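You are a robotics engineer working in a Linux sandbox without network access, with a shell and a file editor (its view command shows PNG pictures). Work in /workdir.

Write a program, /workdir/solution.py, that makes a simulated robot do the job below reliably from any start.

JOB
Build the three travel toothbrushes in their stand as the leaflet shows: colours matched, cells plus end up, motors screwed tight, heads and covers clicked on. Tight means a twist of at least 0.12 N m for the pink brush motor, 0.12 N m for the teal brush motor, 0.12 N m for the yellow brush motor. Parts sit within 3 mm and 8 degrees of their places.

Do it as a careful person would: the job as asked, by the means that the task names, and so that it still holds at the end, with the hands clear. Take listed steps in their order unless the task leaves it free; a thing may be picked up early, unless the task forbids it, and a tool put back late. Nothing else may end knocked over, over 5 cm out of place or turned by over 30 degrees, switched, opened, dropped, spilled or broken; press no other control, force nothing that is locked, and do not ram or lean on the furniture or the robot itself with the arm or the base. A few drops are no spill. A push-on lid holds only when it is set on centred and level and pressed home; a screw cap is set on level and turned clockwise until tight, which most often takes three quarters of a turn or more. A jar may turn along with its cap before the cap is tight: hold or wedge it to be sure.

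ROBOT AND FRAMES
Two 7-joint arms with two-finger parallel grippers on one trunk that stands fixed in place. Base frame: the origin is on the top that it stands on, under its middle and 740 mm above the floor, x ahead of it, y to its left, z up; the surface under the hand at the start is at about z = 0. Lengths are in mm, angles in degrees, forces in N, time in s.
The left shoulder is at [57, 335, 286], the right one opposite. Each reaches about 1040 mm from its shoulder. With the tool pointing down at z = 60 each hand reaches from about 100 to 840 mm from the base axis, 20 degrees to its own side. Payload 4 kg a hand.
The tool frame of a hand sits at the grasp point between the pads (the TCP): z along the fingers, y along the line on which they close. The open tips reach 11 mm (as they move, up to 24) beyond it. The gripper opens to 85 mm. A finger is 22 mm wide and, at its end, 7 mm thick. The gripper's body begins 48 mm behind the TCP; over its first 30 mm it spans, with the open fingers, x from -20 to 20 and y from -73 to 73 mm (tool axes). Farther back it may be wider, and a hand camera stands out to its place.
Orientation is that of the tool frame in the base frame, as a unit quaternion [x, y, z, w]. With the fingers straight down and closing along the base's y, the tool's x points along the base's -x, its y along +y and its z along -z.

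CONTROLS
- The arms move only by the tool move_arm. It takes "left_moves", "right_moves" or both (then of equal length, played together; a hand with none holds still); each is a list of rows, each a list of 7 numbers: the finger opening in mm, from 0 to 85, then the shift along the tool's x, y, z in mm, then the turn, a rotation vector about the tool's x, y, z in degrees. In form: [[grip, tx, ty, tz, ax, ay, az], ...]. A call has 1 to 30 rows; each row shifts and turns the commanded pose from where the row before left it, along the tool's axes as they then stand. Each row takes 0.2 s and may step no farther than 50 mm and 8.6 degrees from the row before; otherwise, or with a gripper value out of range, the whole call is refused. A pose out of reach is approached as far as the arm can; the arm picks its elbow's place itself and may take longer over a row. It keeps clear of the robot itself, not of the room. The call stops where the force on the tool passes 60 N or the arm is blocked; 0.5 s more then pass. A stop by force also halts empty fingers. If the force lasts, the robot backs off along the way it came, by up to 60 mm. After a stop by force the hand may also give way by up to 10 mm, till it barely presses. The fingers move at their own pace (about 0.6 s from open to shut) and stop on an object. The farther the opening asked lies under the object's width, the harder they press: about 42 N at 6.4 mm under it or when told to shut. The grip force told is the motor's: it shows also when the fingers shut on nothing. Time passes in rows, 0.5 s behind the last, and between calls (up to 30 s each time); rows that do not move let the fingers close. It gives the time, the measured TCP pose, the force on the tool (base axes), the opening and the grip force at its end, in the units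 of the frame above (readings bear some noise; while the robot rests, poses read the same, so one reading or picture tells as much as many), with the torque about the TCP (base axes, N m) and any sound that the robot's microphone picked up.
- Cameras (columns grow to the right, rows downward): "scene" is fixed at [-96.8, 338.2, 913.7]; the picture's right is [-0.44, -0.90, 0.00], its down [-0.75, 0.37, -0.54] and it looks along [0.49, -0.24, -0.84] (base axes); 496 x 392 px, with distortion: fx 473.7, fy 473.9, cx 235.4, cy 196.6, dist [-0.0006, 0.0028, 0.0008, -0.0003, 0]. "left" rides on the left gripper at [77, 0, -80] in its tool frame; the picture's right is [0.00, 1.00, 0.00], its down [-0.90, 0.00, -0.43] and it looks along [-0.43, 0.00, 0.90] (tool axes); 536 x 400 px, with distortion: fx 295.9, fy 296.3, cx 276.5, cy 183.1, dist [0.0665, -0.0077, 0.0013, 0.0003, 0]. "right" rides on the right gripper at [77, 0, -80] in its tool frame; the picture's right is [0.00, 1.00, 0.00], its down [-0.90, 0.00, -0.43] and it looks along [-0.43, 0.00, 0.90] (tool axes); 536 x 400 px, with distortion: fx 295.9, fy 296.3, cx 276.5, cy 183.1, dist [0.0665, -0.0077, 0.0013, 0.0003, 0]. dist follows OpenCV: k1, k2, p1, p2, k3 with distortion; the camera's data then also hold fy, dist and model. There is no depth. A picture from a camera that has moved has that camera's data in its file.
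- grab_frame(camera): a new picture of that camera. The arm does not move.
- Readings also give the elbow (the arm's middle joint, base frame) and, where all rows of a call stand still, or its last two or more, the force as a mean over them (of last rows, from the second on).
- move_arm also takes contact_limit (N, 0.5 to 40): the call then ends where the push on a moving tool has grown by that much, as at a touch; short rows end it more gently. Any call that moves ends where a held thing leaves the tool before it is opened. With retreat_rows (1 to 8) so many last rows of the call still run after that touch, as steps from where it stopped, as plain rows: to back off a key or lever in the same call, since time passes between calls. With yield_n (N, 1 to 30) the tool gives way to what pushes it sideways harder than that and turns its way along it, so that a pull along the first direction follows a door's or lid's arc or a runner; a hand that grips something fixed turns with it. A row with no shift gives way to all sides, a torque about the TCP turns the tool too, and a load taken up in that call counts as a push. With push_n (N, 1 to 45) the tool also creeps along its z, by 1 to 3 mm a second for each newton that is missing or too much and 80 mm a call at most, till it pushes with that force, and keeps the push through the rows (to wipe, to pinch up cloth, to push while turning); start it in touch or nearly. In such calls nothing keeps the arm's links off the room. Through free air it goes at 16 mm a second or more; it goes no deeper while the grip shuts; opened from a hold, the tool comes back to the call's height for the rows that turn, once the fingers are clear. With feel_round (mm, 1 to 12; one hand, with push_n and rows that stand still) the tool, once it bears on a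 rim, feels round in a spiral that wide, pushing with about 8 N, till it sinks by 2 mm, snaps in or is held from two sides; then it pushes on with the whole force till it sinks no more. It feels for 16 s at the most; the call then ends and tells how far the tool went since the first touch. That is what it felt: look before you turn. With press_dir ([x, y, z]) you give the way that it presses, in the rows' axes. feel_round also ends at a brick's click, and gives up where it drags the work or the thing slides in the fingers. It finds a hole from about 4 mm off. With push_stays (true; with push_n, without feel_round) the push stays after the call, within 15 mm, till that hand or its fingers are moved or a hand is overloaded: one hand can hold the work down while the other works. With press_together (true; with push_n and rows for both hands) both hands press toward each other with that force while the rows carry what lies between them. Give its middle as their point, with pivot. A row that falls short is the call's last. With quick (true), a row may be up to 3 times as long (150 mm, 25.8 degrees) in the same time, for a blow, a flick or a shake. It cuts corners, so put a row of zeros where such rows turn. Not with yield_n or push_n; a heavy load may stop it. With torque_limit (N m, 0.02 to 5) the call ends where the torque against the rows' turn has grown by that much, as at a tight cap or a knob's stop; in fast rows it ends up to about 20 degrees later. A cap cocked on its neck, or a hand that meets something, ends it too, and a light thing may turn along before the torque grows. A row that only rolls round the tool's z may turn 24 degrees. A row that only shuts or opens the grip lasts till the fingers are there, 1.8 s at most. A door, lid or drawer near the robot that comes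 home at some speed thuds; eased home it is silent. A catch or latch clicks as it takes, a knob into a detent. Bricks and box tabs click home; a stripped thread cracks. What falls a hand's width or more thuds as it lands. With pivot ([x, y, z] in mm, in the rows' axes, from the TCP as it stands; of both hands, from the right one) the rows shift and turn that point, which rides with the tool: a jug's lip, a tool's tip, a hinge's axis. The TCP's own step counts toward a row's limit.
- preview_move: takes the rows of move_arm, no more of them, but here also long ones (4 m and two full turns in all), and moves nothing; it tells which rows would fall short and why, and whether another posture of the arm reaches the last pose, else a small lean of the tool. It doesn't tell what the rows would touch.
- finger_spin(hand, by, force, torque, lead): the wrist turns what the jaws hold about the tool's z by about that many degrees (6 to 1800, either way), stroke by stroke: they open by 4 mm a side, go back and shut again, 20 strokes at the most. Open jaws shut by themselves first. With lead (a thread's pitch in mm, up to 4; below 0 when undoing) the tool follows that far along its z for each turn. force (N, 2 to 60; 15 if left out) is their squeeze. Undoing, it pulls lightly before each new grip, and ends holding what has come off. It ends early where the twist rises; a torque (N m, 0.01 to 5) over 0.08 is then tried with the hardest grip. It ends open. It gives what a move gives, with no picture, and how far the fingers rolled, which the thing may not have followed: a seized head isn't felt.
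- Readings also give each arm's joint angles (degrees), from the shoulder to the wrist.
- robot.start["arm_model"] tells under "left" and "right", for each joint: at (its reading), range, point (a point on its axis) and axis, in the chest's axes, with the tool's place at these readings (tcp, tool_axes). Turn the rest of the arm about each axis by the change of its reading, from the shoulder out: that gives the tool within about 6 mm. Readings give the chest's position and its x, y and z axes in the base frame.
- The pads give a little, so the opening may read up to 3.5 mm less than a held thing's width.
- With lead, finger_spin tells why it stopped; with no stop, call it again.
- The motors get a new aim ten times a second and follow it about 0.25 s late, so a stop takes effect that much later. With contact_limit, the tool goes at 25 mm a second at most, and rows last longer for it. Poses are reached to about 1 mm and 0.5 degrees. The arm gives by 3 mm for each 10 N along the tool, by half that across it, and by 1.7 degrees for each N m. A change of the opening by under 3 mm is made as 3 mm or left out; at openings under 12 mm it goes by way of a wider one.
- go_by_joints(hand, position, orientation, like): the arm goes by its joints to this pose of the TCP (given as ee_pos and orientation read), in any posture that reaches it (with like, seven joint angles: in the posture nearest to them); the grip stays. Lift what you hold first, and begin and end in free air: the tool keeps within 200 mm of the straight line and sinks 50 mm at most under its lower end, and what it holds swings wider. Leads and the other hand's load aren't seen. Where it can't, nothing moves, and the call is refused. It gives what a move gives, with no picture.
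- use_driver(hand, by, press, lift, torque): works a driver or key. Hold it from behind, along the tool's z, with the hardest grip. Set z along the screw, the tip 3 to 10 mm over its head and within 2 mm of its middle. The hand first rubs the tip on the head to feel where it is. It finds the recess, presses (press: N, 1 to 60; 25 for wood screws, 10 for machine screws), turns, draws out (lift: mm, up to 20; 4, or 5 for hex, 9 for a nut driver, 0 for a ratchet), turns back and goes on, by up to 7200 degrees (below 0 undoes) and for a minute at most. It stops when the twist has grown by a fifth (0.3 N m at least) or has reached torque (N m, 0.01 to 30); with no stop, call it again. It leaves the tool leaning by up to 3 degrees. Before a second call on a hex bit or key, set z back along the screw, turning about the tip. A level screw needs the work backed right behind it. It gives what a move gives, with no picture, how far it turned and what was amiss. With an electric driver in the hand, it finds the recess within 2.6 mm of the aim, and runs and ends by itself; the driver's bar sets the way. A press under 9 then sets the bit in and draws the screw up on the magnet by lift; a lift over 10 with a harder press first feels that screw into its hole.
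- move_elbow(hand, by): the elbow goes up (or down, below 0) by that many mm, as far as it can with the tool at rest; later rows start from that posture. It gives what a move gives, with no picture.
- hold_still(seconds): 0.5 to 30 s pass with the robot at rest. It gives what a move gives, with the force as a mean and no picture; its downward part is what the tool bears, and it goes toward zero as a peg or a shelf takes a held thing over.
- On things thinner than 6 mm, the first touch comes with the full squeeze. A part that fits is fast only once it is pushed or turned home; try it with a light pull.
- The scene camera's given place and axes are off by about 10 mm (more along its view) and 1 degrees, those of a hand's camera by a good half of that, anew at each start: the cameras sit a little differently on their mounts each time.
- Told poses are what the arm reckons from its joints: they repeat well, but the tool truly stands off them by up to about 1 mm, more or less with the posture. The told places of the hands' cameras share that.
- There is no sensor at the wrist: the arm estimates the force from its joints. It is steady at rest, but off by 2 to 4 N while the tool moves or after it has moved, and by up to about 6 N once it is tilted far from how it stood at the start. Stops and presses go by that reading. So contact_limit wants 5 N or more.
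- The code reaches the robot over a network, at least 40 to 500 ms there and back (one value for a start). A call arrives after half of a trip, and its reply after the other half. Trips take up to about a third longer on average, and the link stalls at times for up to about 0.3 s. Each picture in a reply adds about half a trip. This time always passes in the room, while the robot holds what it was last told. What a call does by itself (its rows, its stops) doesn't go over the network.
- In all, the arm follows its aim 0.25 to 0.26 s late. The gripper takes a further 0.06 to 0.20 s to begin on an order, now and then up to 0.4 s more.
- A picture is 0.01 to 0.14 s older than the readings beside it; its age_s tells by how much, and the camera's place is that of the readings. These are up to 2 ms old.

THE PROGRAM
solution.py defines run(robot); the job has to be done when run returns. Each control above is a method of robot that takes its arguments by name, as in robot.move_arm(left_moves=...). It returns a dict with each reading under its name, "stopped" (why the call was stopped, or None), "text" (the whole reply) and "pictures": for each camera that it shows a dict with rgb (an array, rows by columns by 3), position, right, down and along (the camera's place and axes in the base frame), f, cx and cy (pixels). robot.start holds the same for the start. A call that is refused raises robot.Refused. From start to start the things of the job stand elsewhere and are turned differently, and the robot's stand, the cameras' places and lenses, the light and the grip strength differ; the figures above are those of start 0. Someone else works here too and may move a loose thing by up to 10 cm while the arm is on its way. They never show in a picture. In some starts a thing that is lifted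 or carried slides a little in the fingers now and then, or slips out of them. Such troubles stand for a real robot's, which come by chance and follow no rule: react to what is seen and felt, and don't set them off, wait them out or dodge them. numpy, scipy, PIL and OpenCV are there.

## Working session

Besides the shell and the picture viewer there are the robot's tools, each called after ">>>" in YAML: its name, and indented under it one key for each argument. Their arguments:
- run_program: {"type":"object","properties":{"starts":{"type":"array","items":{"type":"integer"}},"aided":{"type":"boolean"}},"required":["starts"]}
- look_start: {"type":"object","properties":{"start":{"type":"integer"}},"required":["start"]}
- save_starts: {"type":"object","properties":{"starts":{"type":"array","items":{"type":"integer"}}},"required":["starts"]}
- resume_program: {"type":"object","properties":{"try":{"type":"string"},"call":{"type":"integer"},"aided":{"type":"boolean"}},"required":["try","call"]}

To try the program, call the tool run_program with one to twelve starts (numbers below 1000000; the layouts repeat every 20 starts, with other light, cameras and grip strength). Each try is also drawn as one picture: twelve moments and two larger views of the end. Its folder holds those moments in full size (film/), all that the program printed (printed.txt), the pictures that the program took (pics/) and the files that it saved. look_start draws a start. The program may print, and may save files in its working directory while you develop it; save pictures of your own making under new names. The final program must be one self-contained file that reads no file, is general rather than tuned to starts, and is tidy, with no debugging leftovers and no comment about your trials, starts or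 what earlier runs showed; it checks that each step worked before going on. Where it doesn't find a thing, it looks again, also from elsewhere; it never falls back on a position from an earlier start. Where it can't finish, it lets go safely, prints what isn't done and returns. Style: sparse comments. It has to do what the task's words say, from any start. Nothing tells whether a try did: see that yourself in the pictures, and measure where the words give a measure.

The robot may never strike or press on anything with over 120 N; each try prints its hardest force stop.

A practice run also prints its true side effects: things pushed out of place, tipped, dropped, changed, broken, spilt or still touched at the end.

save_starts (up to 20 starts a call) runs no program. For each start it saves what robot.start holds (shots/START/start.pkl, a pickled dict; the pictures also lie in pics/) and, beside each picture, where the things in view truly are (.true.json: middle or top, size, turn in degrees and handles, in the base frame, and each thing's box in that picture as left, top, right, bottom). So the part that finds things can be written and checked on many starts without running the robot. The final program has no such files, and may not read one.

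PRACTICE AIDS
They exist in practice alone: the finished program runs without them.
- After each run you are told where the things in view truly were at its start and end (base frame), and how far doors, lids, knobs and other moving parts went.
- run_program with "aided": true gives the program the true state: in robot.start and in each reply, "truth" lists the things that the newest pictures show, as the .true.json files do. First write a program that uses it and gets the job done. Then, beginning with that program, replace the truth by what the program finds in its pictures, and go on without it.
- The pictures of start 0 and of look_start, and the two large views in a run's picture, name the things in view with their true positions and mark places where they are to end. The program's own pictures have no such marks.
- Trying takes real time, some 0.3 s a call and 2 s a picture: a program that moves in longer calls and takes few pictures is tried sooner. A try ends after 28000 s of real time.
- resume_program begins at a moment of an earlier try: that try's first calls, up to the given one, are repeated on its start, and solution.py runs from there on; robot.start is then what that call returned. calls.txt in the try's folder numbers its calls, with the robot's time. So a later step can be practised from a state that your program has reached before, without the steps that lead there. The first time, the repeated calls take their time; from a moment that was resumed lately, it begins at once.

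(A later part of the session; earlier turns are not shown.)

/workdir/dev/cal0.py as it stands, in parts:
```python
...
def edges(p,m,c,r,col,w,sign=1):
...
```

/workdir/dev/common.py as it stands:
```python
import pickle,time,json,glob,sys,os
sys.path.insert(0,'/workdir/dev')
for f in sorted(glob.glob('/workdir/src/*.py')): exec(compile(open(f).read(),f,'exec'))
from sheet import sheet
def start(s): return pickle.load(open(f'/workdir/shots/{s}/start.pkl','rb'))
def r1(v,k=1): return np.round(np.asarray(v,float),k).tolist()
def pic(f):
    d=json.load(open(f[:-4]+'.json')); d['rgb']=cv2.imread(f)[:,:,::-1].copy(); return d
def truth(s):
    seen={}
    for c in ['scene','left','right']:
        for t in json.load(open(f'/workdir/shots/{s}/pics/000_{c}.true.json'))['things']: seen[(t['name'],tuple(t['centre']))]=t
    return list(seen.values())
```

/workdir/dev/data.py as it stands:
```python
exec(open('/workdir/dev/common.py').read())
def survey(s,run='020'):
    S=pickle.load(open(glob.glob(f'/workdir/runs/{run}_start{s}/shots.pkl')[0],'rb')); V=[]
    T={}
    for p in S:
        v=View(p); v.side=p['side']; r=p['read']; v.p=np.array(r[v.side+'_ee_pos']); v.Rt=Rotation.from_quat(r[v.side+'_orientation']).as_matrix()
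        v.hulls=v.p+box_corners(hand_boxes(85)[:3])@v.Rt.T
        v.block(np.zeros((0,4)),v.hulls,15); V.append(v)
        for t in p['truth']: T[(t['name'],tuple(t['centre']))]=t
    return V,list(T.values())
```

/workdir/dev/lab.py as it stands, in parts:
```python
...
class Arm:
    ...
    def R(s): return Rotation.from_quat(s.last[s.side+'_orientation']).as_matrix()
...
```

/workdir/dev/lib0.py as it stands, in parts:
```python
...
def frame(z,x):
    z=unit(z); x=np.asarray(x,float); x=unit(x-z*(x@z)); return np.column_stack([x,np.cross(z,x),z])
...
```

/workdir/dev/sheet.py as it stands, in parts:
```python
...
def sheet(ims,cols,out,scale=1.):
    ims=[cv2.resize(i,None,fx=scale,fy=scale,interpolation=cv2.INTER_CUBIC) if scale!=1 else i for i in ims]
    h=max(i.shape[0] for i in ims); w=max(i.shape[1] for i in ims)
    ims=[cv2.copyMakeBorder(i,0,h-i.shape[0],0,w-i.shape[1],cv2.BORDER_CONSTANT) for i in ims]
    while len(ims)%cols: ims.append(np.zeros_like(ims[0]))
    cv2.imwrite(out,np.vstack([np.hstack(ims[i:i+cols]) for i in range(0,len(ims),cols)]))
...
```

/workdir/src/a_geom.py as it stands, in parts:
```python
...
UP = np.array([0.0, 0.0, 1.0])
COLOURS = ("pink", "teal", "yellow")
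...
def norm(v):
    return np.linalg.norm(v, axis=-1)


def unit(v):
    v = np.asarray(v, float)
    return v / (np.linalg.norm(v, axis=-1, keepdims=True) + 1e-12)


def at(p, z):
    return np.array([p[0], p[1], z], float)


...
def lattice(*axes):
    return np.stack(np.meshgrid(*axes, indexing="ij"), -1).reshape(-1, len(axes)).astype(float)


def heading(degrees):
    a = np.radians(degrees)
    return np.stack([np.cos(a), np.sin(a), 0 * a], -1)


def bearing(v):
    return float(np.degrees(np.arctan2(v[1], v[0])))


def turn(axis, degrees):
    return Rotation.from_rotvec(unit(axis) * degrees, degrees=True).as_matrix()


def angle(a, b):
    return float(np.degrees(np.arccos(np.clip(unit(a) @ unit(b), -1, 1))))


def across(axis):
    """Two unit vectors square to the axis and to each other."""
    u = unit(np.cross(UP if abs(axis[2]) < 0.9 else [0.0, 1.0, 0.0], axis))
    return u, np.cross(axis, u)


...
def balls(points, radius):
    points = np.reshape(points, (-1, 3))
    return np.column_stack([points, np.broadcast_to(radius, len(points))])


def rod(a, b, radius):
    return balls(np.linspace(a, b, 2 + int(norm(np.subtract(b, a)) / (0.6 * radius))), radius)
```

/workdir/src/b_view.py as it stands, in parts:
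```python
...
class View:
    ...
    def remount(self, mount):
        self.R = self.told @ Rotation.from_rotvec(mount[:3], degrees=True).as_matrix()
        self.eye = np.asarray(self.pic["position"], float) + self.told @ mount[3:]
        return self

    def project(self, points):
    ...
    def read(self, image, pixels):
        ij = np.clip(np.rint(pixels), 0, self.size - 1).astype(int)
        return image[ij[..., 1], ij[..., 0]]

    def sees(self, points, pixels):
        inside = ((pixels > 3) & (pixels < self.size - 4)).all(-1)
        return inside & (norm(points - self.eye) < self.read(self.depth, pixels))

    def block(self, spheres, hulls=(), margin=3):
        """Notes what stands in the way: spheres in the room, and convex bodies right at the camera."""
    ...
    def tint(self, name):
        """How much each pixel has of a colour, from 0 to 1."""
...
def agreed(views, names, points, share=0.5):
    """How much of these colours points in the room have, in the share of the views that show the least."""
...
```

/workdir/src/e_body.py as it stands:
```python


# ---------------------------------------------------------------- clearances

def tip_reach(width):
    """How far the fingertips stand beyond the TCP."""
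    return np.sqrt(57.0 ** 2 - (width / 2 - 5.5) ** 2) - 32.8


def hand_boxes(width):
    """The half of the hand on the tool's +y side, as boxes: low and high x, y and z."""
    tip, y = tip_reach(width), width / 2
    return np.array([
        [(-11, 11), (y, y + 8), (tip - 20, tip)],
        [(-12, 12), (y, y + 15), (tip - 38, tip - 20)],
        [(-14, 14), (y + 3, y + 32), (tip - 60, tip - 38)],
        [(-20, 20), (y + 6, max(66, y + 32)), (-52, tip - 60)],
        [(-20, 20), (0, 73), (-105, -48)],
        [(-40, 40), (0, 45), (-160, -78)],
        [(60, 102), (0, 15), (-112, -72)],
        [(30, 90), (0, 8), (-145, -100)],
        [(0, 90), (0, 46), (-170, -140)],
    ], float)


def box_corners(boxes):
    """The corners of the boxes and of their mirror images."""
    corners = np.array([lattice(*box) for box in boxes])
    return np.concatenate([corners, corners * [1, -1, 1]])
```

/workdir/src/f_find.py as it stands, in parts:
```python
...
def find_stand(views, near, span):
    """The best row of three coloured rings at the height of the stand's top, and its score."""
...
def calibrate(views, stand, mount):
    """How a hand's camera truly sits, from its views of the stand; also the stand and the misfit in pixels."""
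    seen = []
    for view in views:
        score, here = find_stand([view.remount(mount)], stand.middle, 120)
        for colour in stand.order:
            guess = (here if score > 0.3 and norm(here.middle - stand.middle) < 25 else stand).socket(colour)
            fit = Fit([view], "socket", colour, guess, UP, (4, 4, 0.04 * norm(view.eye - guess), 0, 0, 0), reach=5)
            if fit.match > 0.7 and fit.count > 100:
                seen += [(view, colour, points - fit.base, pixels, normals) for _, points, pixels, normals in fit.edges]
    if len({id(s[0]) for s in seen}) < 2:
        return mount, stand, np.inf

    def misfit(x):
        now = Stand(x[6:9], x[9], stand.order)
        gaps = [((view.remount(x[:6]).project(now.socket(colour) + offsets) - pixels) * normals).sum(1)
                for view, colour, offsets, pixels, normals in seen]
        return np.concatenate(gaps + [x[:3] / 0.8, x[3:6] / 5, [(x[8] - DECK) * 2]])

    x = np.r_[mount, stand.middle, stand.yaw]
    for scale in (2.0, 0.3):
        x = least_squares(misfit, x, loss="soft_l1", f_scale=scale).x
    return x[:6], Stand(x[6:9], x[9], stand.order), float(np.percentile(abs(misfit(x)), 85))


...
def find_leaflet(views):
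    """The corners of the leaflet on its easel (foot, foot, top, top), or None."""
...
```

View /workdir/view/a.png

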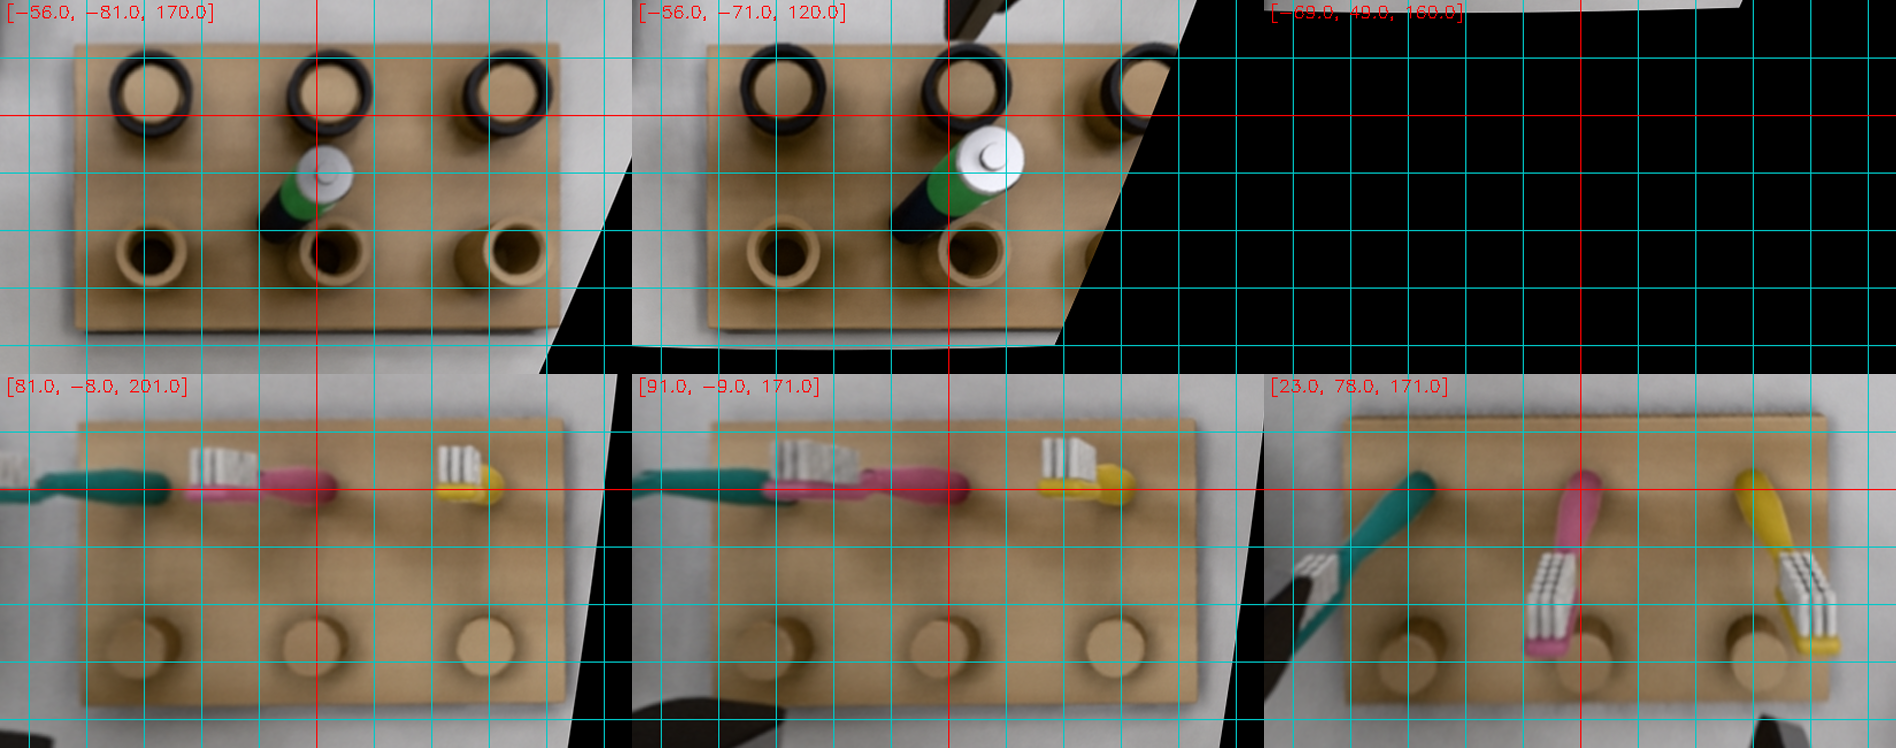

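```bash
cd /workdir && cat > src/c_fit.py <<'E'


# ---------------------------------------------------------------- fitting round parts to pictures

class Shape:
    """A round part as a stack of cones (height, radius, height, radius, cue).

    The cue "own" is the part's colour, "clear" its see-through version, None anything else.
    Rims are further circles to be seen (height, radius, cue, 1 if the cue lies inside or else -1).
    """

    def __init__(self, cones, rims=()):
        self.cones, self.rims = cones, rims
        self.length = max((c[2] for c in cones), default=0)
        self.radius = max((max(c[1], c[3]) for c in cones if c[4]), default=0)
        self.middle = max((c[2] for c in cones if c[4]), default=0) / 2


SHAPES = {
    "socket": Shape([], [(0, 19.0, "own", 1), (0, 13.85, "own", -1)]),
    "handle": Shape([(0, 11.8, 44, 12.5, "own"), (44, 10.3, 58, 10.3, "own")], [(58, 7.7, "dark", 1)]),
    "cell": Shape([(0, 6.9, 34, 6.9, "dark"), (34, 6.9, 49, 6.9, "green"), (49, 6.9, 50, 6.9, None)]),
    "ring": Shape([(0.6, 13.4, 3.4, 13.4, "dark")], [(2.5, 10.0, "dark", -1)]),
    "motor": Shape([(0, 12.7, 41, 12.7, "own"), (41, 10.1, 49, 10.1, None), (49, 2, 63, 2, None)]),
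    "head": Shape([(0, 5.7, 15, 5.8, "own"), (15, 5.8, 38, 3.0, "own"), (38, 3.0, 46, 3.0, None),
                   (46, 8.0, 68, 8.0, None)]),
    "cover": Shape([(0, 12.8, 9, 12.8, "own"), (9, 12.6, 81, 12.6, "clear"), (81, 12.8, 84, 12.8, "own")]),
}


def circle(base, axis, height, radius, count):
    """Points round an axis, and the outward direction at each."""
    u, v = across(axis)
    a = np.linspace(0, 2 * np.pi, count, endpoint=False)[:, None]
    radial = np.cos(a) * u + np.sin(a) * v
    return base + height * axis + radius * radial, radial


def pierced(eye, points, base, axis, cone):
    """Where the line of sight through each point runs through the cone: in front of it, behind it."""
    h0, r0, h1, r1 = cone[:4]
    d = points - eye
    o = eye - base
    oh, dh = o @ axis, d @ axis
    dh = np.where(abs(dh) < 1e-6, 1e-6, dh)
    op, dp = o - oh * axis, d - dh[:, None] * axis
    ta, tb = (h0 - oh) / dh, (h1 - oh) / dh
    t = np.clip(-(dp @ op) / ((dp * dp).sum(1) + 1e-9), np.minimum(ta, tb), np.maximum(ta, tb))
    radius = r0 + (r1 - r0) * (oh + t * dh - h0) / (h1 - h0)
    hit = norm(op + t[:, None] * dp) < radius + 0.3
    return hit & (t <= 1), hit & (t > 1)


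def outline(view, shape, base, axis, spacing=1.5):
    """The pieces of a part's outline: points, their pixels, the normals in the picture, and the cue."""
    pieces = []

    def add(points, along, outward, cue, owner):
        for k, cone in enumerate(shape.cones):
            if k != owner and cone[4] != "clear" and len(points):
                front, behind = pierced(view.eye, points, base, axis, cone)
                keep = ~(front | (behind & (cone[4] in (cue, "green"))))
                points, along, outward = points[keep], along[keep], outward[keep]
        if len(points):
            p = view.project(points)
            t = unit(view.project(points + 0.1 * along) - p)
            n = np.stack([t[:, 1], -t[:, 0]], 1)
            n *= np.sign((n * (view.project(points + 0.1 * outward) - p)).sum(1))[:, None]
            pieces.append((points, p, n, cue))

    o = view.eye - base
    flat = o - (o @ axis) * axis
    for k, (h0, r0, h1, r1, cue) in enumerate(shape.cones):
        if cue in (None, "clear"):
            continue
        for h, r, end in ((h0, r0, -1), (h1, r1, 1)):
            points, radial = circle(base, axis, h, r, int(2 * np.pi * r / spacing))
            facing = (unit(view.eye - points) * radial).sum(1)
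            end_seen = (o @ axis - h) * end > 0
            if end_seen and cue == "green" and end > 0:
                keep, outward = facing > 0.25, -radial
            else:
                keep, outward = (facing < 0 if end_seen else facing > 0), radial
            if not (end_seen and end < 0 and k > 0):
                add(points[keep], np.cross(axis, radial)[keep], outward[keep], cue, k)
        c = (r0 + (r1 - r0) * (o @ axis - h0) / (h1 - h0)) / max(norm(flat), 1e-6)
        if abs(c) < 0.9:
            s = np.linspace(0, 1, max(2, int((h1 - h0) / spacing)) + 2)[1:-1, None]
            for way in (-1, 1):
                radial = c * unit(flat) + way * np.sqrt(1 - c * c) * np.cross(axis, unit(flat))
                a, b = base + h0 * axis + r0 * radial, base + h1 * axis + r1 * radial
                add(a + s * (b - a), np.tile(b - a, (len(s), 1)) / 50, np.tile(radial, (len(s), 1)), cue, k)
    for h, r, cue, sign in shape.rims:
        if o @ axis > h:
            points, radial = circle(base, axis, h, r, int(2 * np.pi * r / spacing))
            add(points, np.cross(axis, radial), sign * radial, cue, len(shape.cones) - 1)
    return pieces


def find_edges(image, pixels, normals, reach):
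    """Along each normal, the offset and height of the steepest fall of the image."""
    s = np.arange(-reach - 3.0, reach + 3.01, 0.5)
    q = pixels[:, None] + s[None, :, None] * normals[:, None]
    profile = map_coordinates(image, [q[..., 1], q[..., 0]], order=1, mode="nearest")
    fall, s = profile[:, :-4] - profile[:, 4:], s[2:-2]
    best = (fall * np.where(abs(s) <= reach, 1 - 0.4 * (s / reach) ** 2, 0)).argmax(1)
    height = fall[np.arange(len(best)), best]
    weight = np.clip(fall - 0.5 * height[:, None], 0, None) * (abs(s - s[best][:, None]) <= 2)
    return (weight * s).sum(1) / (weight.sum(1) + 1e-9), height


class Fit:
    """A part's pose from its outline in some views.

    spread holds how far the first guess may be off: shifts along, then turns about, the axes of
    frame. A seventh unknown is how much blur widens the part in the pictures.
    """

    def __init__(self, views, shape, colour, base, axis, spread, frame=np.eye(3), reach=8.0, pivot=None):
        base, axis = np.array(base, float), unit(axis)
        pivot = shape.middle if pivot is None else pivot
        spread = np.maximum(np.r_[spread, 0.15], 1e-3)
        self.moved, self.match, self.count, self.edges = np.zeros(7), 0.0, 0, []
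        while True:
            centre = base + pivot * axis
            rows, gaps, found, self.edges = [], [], [], []
            for view in views:
                for points, pixels, normals, cue in outline(view, shape, base, axis):
                    ok = view.sees(points, pixels)
                    if not ok.any():
                        continue
                    points, normals = points[ok], normals[ok]
                    pixels = pixels[ok]
                    gap, height = find_edges(view.cue(colour if cue == "own" else cue), pixels, normals, reach)
                    steps = list(frame.T) + [np.cross(np.radians(e), points - centre) for e in frame.T]
                    moves = view.project(np.array([points + 0.01 * d for d in steps])) - pixels
                    rows.append(np.vstack([(moves * normals).sum(2) / 0.01, np.ones(len(gap))]).T)
                    gaps.append(gap - self.moved[6])
                    found.append(height > 8)
                    self.edges.append([view] + [a[found[-1]] for a in (points, pixels + gap[:, None] * normals, normals)])
            if not rows:
                break
            rows, gaps, found = np.vstack(rows), np.concatenate(gaps), np.concatenate(found)
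            step = np.zeros(7)
            for scale in (reach, reach / 2, reach / 4, reach / 4):
                weight = 2.0 * found / (1 + ((gaps - rows @ step) / scale) ** 2) ** 2 / max(1, reach / 2)
                normal = rows.T @ (rows * weight[:, None]) + np.diag(spread ** -2)
                step = np.linalg.solve(normal, rows.T @ (weight * gaps) - self.moved / spread ** 2)
            self.moved += step
            axis = Rotation.from_rotvec(frame @ step[3:6], degrees=True).apply(axis)
            base = centre + frame @ step[:3] - pivot * axis
            self.count = len(gaps)
            self.match = float((found & (abs(gaps - rows @ step) < 0.9)).mean())
            if reach <= 2.0:
                break
            reach = max(2.0, reach * 0.62)
        self.base, self.axis = base, axis


def likeness(views, shape, colour, base, axis):
    """How well the colours in the pictures overlap with those that the part would show, from 0 to 1."""
    scores = []
    for view in views:
        rims = [view.project(np.vstack([circle(base, axis, h0, r0, 20)[0], circle(base, axis, h1, r1, 20)[0]]))
                for h0, r0, h1, r1, _ in shape.cones]
        middle = base + shape.middle * axis
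        border = int(4 * view.focal[0] / norm(middle - view.eye)) + 1
        low = np.maximum(np.vstack(rims).min(0).astype(int) - border, 0)
        high = np.minimum(np.vstack(rims).max(0).astype(int) + border + 1, view.size)
        if (high - low < 5).any() or not view.sees(middle, view.project(middle)):
            continue
        window = slice(low[1], high[1]), slice(low[0], high[0])

        def filled(pixels):
            mask = np.zeros((high - low)[::-1], np.uint8)
            return cv2.fillConvexPoly(mask, cv2.convexHull(np.int32((pixels - low) * 16)), 1, 8, 4) > 0

        drawn = {cue: np.zeros((high - low)[::-1], np.float32) for *_, cue in shape.cones if cue not in (None, "clear")}
        judged = np.zeros((high - low)[::-1], np.uint8)
        level = (view.eye - base) @ axis
        for cone, rim in sorted(zip(shape.cones, rims), key=lambda c: -abs(c[0][0] + c[0][2] - 2 * level)):
            mask = filled(rim)
            judged |= mask
            for cue, image in drawn.items():
                image[mask] = np.maximum(image[mask], 0.5) if cone[4] == "clear" else cone[4] == cue
        for h, r, cue, sign in shape.rims:
            if sign < 0:
                drawn[cue][filled(view.project(circle(base, axis, h, r, 20)[0]))] = 0
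        judged = cv2.dilate(judged, cv2.getStructuringElement(cv2.MORPH_ELLIPSE, (2 * border + 1,) * 2)) > 0
        judged &= view.depth[window] > norm(middle - view.eye)
        both = either = 1e-6
        for cue, image in drawn.items():
            seen = view.tint(colour if cue == "own" else cue)[window]
            if cue == "dark":
                seen = seen * (1 - view.tint("green")[window])
            image = cv2.GaussianBlur(image, (0, 0), 0.8)
            both, either = both + np.minimum(image, seen)[judged].sum(), either + np.maximum(image, seen)[judged].sum()
        scores.append(both / either)
    return float(np.mean(sorted(scores)[len(scores) // 4:])) if scores else 0.0
E
cat >> src/f_find.py <<'E'


def slab(corners, radius):
    """Spheres that fill a four-cornered sheet."""
    a, b, c, _ = corners
    st = lattice(*[np.linspace(0, 1, int(norm(e - a) / radius) + 2) for e in (b, c)])
    return balls(a + st @ [b - a, c - a], radius)


def ground_map(views, names, z, share, step):
    """The table's grid, and how much of these colours it has at a height."""
    xs, ys = np.arange(-250, 1050, step), np.arange(-750, 750, step)
    grid = lattice(xs, ys, [z]).reshape(len(xs), len(ys), 3)
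    return grid, agreed(views, names, grid, share)


def opened(mask, size):
    disc = cv2.getStructuringElement(cv2.MORPH_ELLIPSE, (size, size))
    return cv2.morphologyEx(np.uint8(mask), cv2.MORPH_OPEN, disc)


def find_clutter(views):
    """Spheres over whatever big dark or green things stand on the table."""
    grid, low = ground_map(views, "black green", 15, 0.5, 10)
    solid = opened((low > 0.5) & (ground_map(views, "black green", 45, 0.5, 10)[1] > 0.5), 6)
    feet = grid[::2, ::2][cv2.dilate(solid, np.ones((2, 2)))[::2, ::2] > 0]
    return balls(np.concatenate([feet + z * UP for z in (5, 35, 65)]), 22.0)


class Board:
    """A wooden tray with two rows of three pegs."""

    def __init__(self, middle, yaw):
        self.middle, self.R = at(middle, 0), turn(UP, yaw)
        self.pegs = self.middle + lattice([-58, 0, 58], [-26, 26], [0]) @ self.R.T

    def under(self, points):
        return (abs((points - self.middle) @ self.R)[..., :2] < (84, 49)).all(-1)

    def spheres(self):
        top = lattice(np.linspace(-80, 80, 24), np.linspace(-45, 45, 14), [4])
        return balls(self.middle + top @ self.R.T, 4.5)


def find_boards(views):
    grid, wood = ground_map(views, "wood", 8, 0.8, 2)
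    count, labels = cv2.connectedComponents(opened(cv2.blur(wood, (5, 5)) > 0.45, 17))
    boards = []
    for k in range(1, count):
        middle, (a, b), yaw = cv2.minAreaRect(np.float32(grid[labels == k][:, :2]))
        if 130 < max(a, b) < 200 and 70 < min(a, b) < 125:
            boards.append(Board(middle, yaw + 90 * (a < b)))
    return boards


# ---------------------------------------------------------------- finding the parts

class Part:
    """A part of a brush: the middle of its lower end and its axis, as last seen."""

    def __init__(self, kind, colour, base, axis, score=0.0):
        self.kind, self.colour, self.shape = kind, colour, SHAPES[kind]
        self.base, self.axis, self.score = base, axis, score
        self.name = f"{colour} {kind}" if colour else kind

    @property
    def middle(self):
        return self.base + self.shape.middle * self.axis

    @property
    def lying(self):
        return abs(self.axis[2]) < 0.7

    def spheres(self):
        if self.kind == "ring":
            return balls(circle(self.base, self.axis, 2, 11, 16)[0], 3.0)
        out = []
        for h0, r0, h1, r1, _ in self.shape.cones:
            r = max(r0, r1)
            ends = np.clip([h0, h1], 0.6 * r, self.shape.length - 0.6 * r)
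            out.append(rod(*(self.base + h * self.axis for h in ends), r))
        return np.vstack(out)

    def overlaps(self, other):
        a, b = self.spheres(), other.spheres()
        return (norm(a[:, None, :3] - b[:, :3]) < 0.6 * (a[:, 3:] + b[:, 3])).any()

    def fitted(self, views, slack, reach, either_way=False):
        """The part as these views show it, scored; either_way also tries it end for end."""
        found = []
        for way in (1, -1)[:1 + either_way]:
            tilt = slack / 4
            fit = Fit(views, self.shape, self.colour, self.middle - way * self.shape.middle * self.axis,
                      way * self.axis, (slack, slack, slack / 4, tilt, tilt, 2 * slack), reach=reach)
            part = Part(self.kind, self.colour, fit.base, fit.axis)
            part.match, part.like = fit.match, likeness(views, self.shape, self.colour, fit.base, fit.axis)
            part.score = (part.match + part.like) / 2
            found.append(part)
        return max(found, key=lambda p: p.score)


def probes(shape, colour):
    """Points from a part's middle that must show a colour (to some degree), and points that must not."""
    if shape is SHAPES["ring"]:
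        def around(r):
            return circle(np.zeros(3), UP, 0, r, 12)[0]
        return [("dark", 0.7, around(12))], ("dark", np.vstack([around(5), around(18)]))
    inside, names = [], set()
    for h0, _, h1, _, cue in shape.cones:
        if cue and h1 - h0 > 5:
            name = colour if cue in ("own", "clear") else cue
            names.add(name)
            heights = np.arange(h0 + 3, h1 - 1, 5) - shape.middle
            inside.append((name, 0.4 if cue == "clear" else 0.8, lattice([0], [0], heights)))
    beside = [circle(np.zeros(3), UP, h * shape.middle, shape.radius + 6, 4)[0] for h in (-0.6, 0, 0.6)]
    ends = np.tile(lattice([0], [0], [-shape.middle - 8, shape.middle + 8]), (3, 1))
    return inside, (" ".join(names), np.vstack(beside + [ends]))


def propose(views, kind, colour, seeds, count):
    """The likeliest poses of a part that stands or lies on these points."""
    shape = SHAPES[kind]
    axes = [UP] if kind == "ring" else [UP, -UP] + list(heading(np.arange(0, 360, 15.0)))
    frames = np.array([np.vstack([across(a), a]) for a in axes])
    rest = [shape.middle] if kind == "ring" else [shape.middle, shape.length - shape.middle] + [shape.radius] * 24
    middles = seeds[:, None] + np.outer(rest, UP)
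    inside, (names, outside) = probes(shape, colour)
    score = np.concatenate([np.minimum(agreed(views, name, middles[:, :, None] + points @ frames) / full, 1)
                            for name, full, points in inside], 2).mean(2)
    i, j = np.nonzero(score > 0.45)
    if not len(i):
        return []
    middles, score = middles[i, j], score[i, j]
    score -= agreed(views, names, middles[:, None] + outside @ frames[j]).mean(1)
    out = []
    while len(out) < count and score.max() > 0.35:
        k = score.argmax()
        out.append(Part(kind, colour, middles[k] - shape.middle * axes[j[k]], axes[j[k]], score[k]))
        score[(norm(middles - middles[k]) < 18) & ((j < 2) == (j[k] < 2))] = 0
    return out


def find_parts(views, wanted, floor, near, span):
    """The parts of a list of (kind, colour) that these views show within a square of the table."""
    axis = np.arange(-span, span + 1, 3.0)
    grid = lattice(near[0] + axis, near[1] + axis, [0])
    grid[:, 2] = floor(grid)
    seeds, candidates = {}, []
    for kind, colour in set(wanted):
        name = colour or kind
        if name not in seeds and kind == "ring":
            ring = np.uint8(abs(norm(lattice(*[np.arange(-15, 16, 3)] * 2)) - 12) < 1.6).reshape(11, 11)
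            levels = [grid, (grid + 9 * UP) * np.where(grid[:, 2:] == 8, 1, [1, 1, -9])]
            marks = [cv2.filter2D(agreed(views, "dark", g + 2 * UP).reshape(len(axis), -1), -1, ring / ring.sum())
                     for g in levels]
            seeds[name] = np.vstack([g[(m.ravel() > 0.15) & (g[:, 2] >= 0)] for g, m in zip(levels, marks)])
        elif name not in seeds:
            seeds[name] = grid[agreed(views, colour or "dark green", grid + 6 * UP) > 0.2]
        if len(seeds[name]):
            for part in propose(views, kind, colour, seeds[name], 2 + 2 * wanted.count((kind, colour))):
                close = sorted((v for v in views if v.sees(part.middle, v.project(part.middle))),
                               key=lambda v: norm(v.eye - part.middle))[:6]
                candidates.append(part.fitted(close, 4, 4, either_way=kind != "ring"))
    left, found = list(wanted), []
    for part in sorted(candidates, key=lambda p: -p.score):
        if part.score > 0.4 and (part.kind, part.colour) in left and not any(map(part.overlaps, found)):
            left.remove((part.kind, part.colour))
            found.append(part)
    return found, candidates
E
sed -i 's/Fit(\[view\], "socket", colour/Fit([view], SHAPES["socket"], colour/' src/f_find.py
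cat >> src/e_body.py <<'E'


def mast():
    """The post between the arms."""
    foot = [circle(np.zeros(3), UP, z, 39, 24)[0] for z in (12, 30)]
    plate = lattice(np.linspace(-101, 57, 18), np.linspace(-22, 22, 6), [94])
    return np.vstack([balls(foot, 12.0), balls([0, 0, 55], 42.0), balls(plate, 10.0),
                      rod((-8, 0, 100), (-200, 0, 900), 22.0)])
E
cat > dev/t_find.py <<'E'
exec(open('dev/data.py').read())
WANT=[(k,c) for k in ('handle','motor','head','cover') for c in COLOURS]+[('cell',None),('ring',None)]*3
def compare(found,T,cands=()):
    for p in found:
        c=p.base+p.axis*p.shape.length/2
        ts=[t for t in T if p.kind in t['name'] and (not p.colour or p.colour in t['name'])]
        t=min(ts,key=lambda t:norm(c-t['centre'])) if ts else None
        s=''
        if t: s=f"err {r1(c-t['centre'])}"+(f" yaw {round((bearing(p.axis)-t['yaw']+180)%360-180)}" if t['tilt']>45 else f" tilt {round(angle(p.axis,UP))}")
        print(f"   {p.name:14}{r1(c,0)} {p.match:.2f} {p.like:.2f} {s}")
    print('   rest',[(p.name,r1(p.middle,0),round(p.match,2),round(p.like,2)) for p in sorted(cands,key=lambda p:-p.score) if p not in found][:6])
if __name__=='__main__':
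 for s in (0,1,5):
    V,T=survey(s); t=time.time()
    sc,st=max((find_stand([v],(350,0),400) for v in V[2:4]+V[9:11]),key=lambda b:b[0])
    for side in ('left','right'):
        vs=[v for v in V if v.side==side]
        m,s2,e=calibrate(vs,st,np.zeros(6)); [v.remount(m) for v in vs]; print(s,side,r1(m,2),round(e,2))
    L=find_leaflet(V); big=np.vstack([slab(L,12.),mast()]+[rod((60,y,0),(60,y,330),48.) for y in (330,-330)])
    [v.block(big,v.hulls,8) for v in V]
    C=find_clutter(V); [v.block(np.vstack([big,C]),v.hulls,8) for v in V]
    B=find_boards(V); print([(r1(b.middle),round(bearing(b.R[:,0]))) for b in B],len(C),round(time.time()-t,1))
    def floor(g):
        z=np.zeros(len(g))
        for b in B: z[b.under(g)]=8
        z[(abs((g-s2.middle)@turn(UP,s2.yaw))[:,:2]<(108,30)).all(1)]=24
        return z
    t=time.time(); found,cands=find_parts(V,WANT,floor,(400,0),600); print(len(found),round(time.time()-t,1))
    compare(found,T+truth(s),cands)
E
python3 dev/t_find.py
```

```text
0 left [-0.6, -0.68, -0.0, -1.33, -2.55, -1.51] 0.98
0 right [-0.1, -0.4, 0.25, -5.11, -0.19, 0.5] 0.86
[([178.4, 3.1, 0.0], 8), ([657.0, -10.0, 0.0], 180)] 447 3.9
18 9.2
   pink handle   [448.0, -0.0, 28.0] 0.92 0.86 err [-0.4, 0.7, -1.3] tilt 0
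   yellow handle [750.0, 96.0, 27.0] 0.96 0.82 err [1.8, 1.4, -1.9] tilt 0
   yellow cover  [54.0, -151.0, 13.0] 0.96 0.73 
   teal motor    [110.0, 160.0, 12.0] 0.84 0.85 err [-0.7, 0.5, -1.1] yaw 0
   teal handle   [480.0, -86.0, 26.0] 0.92 0.74 err [-1.0, -0.5, -3.4] tilt 180
   pink cover    [320.0, -32.0, 13.0] 0.89 0.77 err [-0.3, -0.3, 0.1] yaw 0
   cell          [651.0, 128.0, 23.0] 0.90 0.66 err [1.3, 2.1, -2.4] tilt 1
   pink head     [174.0, 29.0, 43.0] 1.00 0.56 err [0.1, 0.4, 0.5] tilt 0
   ring          [603.0, 17.0, 16.0] 0.94 0.61 err [0.5, 1.0, -3.0] tilt 0
   cell          [590.0, 148.0, 25.0] 0.89 0.65 err [0.7, 1.3, -0.1] tilt 2
   yellow head   [231.0, 37.0, 43.0] 0.93 0.61 
   ring          [661.0, 17.0, 16.0] 0.93 0.59 err [0.5, 1.2, -2.9] tilt 0
   teal head     [116.0, 22.0, 42.0] 1.00 0.49 err [-0.7, 0.2, 0.4] tilt 0
   ring          [719.0, 17.0, 15.0] 0.90 0.58 err [1.3, 1.1, -3.6] tilt 0
   cell          [646.0, -22.0, 32.0] 0.81 0.64 err [0.5, 0.8, -1.2] tilt 1
   teal cover    [406.0, -56.0, 13.0] 0.63 0.66 err [-0.1, 0.1, 0.2] yaw -1
   yellow motor  [157.0, -134.0, 9.0] 0.38 0.75 
   pink motor    [235.0, 194.0, 11.0] 0.37 0.72 err [14.4, -12.3, -2.1] yaw -30
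   rest [('pink handle', [447.0, -1.0, 28.0], 0.91, 0.86), ('pink cover', [320.0, -32.0, 13.0], 0.9, 0.74), ('pink motor', [447.0, -1.0, 22.0], 0.76, 0.82), ('teal motor', [480.0, -85.0, 22.0], 0.82, 0.73), ('teal motor', [480.0, -85.0, 36.0], 0.79, 0.66), ('pink motor', [448.0, 0.0, 34.0], 0.66, 0.77)]
1 left [0.34, 0.12, 0.15, 7.2, -0.01, -8.14] 0.59
1 right [0.22, 0.63, -0.31, -4.77, 6.11, -0.74] 0.64
[([171.4, -39.8, 0.0], 176), ([639.0, 9.0, 0.0], 180)] 486 3.8
18 9.3
   pink handle   [329.0, -95.0, 29.0] 1.00 0.85 err [0.5, -1.3, -0.1] tilt 0
   pink motor    [438.0, -193.0, 13.0] 0.98 0.87 err [-0.1, -0.6, 0.0] yaw -1
   yellow handle [235.0, -187.0, 29.0] 1.00 0.78 err [-0.1, -0.7, 0.0] tilt 0
   teal handle   [276.0, 149.0, 26.0] 0.99 0.72 err [0.3, -0.6, -3.4] tilt 180
   ring          [168.0, -66.0, 18.0] 0.98 0.68 err [0.3, -1.2, -1.3] tilt 0
   cell          [47.0, -160.0, 25.0] 0.94 0.71 err [0.9, -0.9, 0.5] tilt 1
   pink cover    [701.0, 187.0, 14.0] 0.87 0.76 err [-0.8, -0.7, 0.8] yaw -1
   ring          [111.0, -62.0, 18.0] 0.96 0.67 err [0.5, -0.3, -0.9] tilt 1
   ring          [226.0, -70.0, 18.0] 0.96 0.65 err [0.3, -1.0, -1.0] tilt 1
   teal motor    [764.0, -146.0, 13.0] 0.81 0.80 err [1.0, -1.1, 0.4] yaw 0
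   yellow head   [582.0, -17.0, 43.0] 0.99 0.61 
   pink head     [640.0, -17.0, 43.0] 1.00 0.60 err [0.3, -1.0, 1.2] tilt 0
   yellow cover  [351.0, -13.0, 14.0] 0.78 0.75 
   teal head     [699.0, -17.0, 43.0] 1.00 0.51 err [0.5, -1.1, 0.7] tilt 0
   cell          [216.0, -282.0, 26.0] 0.86 0.60 err [0.7, -0.8, 0.7] tilt 1
   teal cover    [811.0, 43.0, 15.0] 0.77 0.64 err [-0.9, -0.8, 1.6] yaw -2
   yellow motor  [642.0, -79.0, 33.0] 0.44 0.62 
   cell          [-166.0, 21.0, 7.0] 0.43 0.50 err [-211.7, 179.8, -18.2] tilt 90
   rest [('pink handle', [329.0, -95.0, 29.0], 1.0, 0.84), ('yellow handle', [235.0, -187.0, 29.0], 1.0, 0.78), ('teal handle', [276.0, 149.0, 26.0], 0.99, 0.72), ('yellow motor', [235.0, -187.0, 23.0], 0.94, 0.75), ('teal motor', [276.0, 149.0, 22.0], 0.91, 0.7), ('pink motor', [329.0, -95.0, 35.0], 0.8, 0.78)]
5 left [-0.53, 0.06, -0.1, -3.69, 2.66, -1.17] 0.59
5 right [0.3, -0.24, 0.54, 1.43, 3.02, 2.34] 1.21
[([351.3, -210.8, 0.0], 107), ([421.0, 299.4, 0.0], 99)] 255 4.1
17 9.7
   pink handle   [291.0, 111.0, 30.0] 1.00 0.81 err [-0.9, 0.6, 1.2] tilt 0
   yellow motor  [188.0, -1.0, 13.0] 0.95 0.85 err [-1.2, 1.0, 0.3] yaw 0
   teal motor    [270.0, 225.0, 14.0] 0.92 0.86 err [-0.4, 0.9, 1.5] yaw -1
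   yellow handle [250.0, 453.0, 31.0] 0.92 0.81 err [-0.3, 0.3, 1.6] tilt 1
   pink motor    [112.0, 42.0, 13.0] 0.83 0.85 err [-0.3, 0.7, 0.4] yaw 1
   pink cover    [482.0, -243.0, 12.0] 0.90 0.77 err [-0.2, 1.0, -1.1] yaw -1
   ring          [404.0, 240.0, 19.0] 1.00 0.66 err [-0.4, 0.6, 0.5] tilt 1
   teal handle   [244.0, 153.0, 30.0] 0.97 0.68 err [-0.1, 0.3, 1.5] tilt 0
   yellow cover  [478.0, -95.0, 14.0] 0.92 0.72 
   cell          [233.0, 340.0, 26.0] 0.94 0.69 err [-0.2, 0.6, 1.1] tilt 1
   cell          [262.0, 381.0, 26.0] 0.93 0.69 err [0.0, 0.3, 1.0] tilt 1
   ring          [395.0, 297.0, 18.0] 0.95 0.61 err [-0.7, 1.3, -1.2] tilt 0
   ring          [387.0, 355.0, 17.0] 0.94 0.59 err [-0.1, 0.9, -1.5] tilt 1
   teal cover    [110.0, -117.0, 13.0] 0.93 0.58 err [-0.7, -0.1, 0.1] yaw 0
   cell          [207.0, 210.0, 26.0] 0.90 0.61 err [-0.6, 0.4, 1.2] tilt 1
   pink head     [325.0, -219.0, 43.0] 1.00 0.35 err [-0.9, 0.7, 0.5] tilt 0
   yellow head   [309.0, -164.0, 43.0] 0.94 0.40 err [-0.3, 0.4, 1.2] tilt 0
   rest [('pink handle', [291.0, 111.0, 30.0], 1.0, 0.81), ('yellow motor', [250.0, 454.0, 23.0], 0.84, 0.78), ('pink motor', [291.0, 111.0, 34.0], 0.86, 0.75), ('teal motor', [244.0, 153.0, 36.0], 0.9, 0.63), ('yellow motor', [250.0, 453.0, 36.0], 0.73, 0.71), ('teal head', [255.0, 223.0, 10.0], 0.6, 0.66)]
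```

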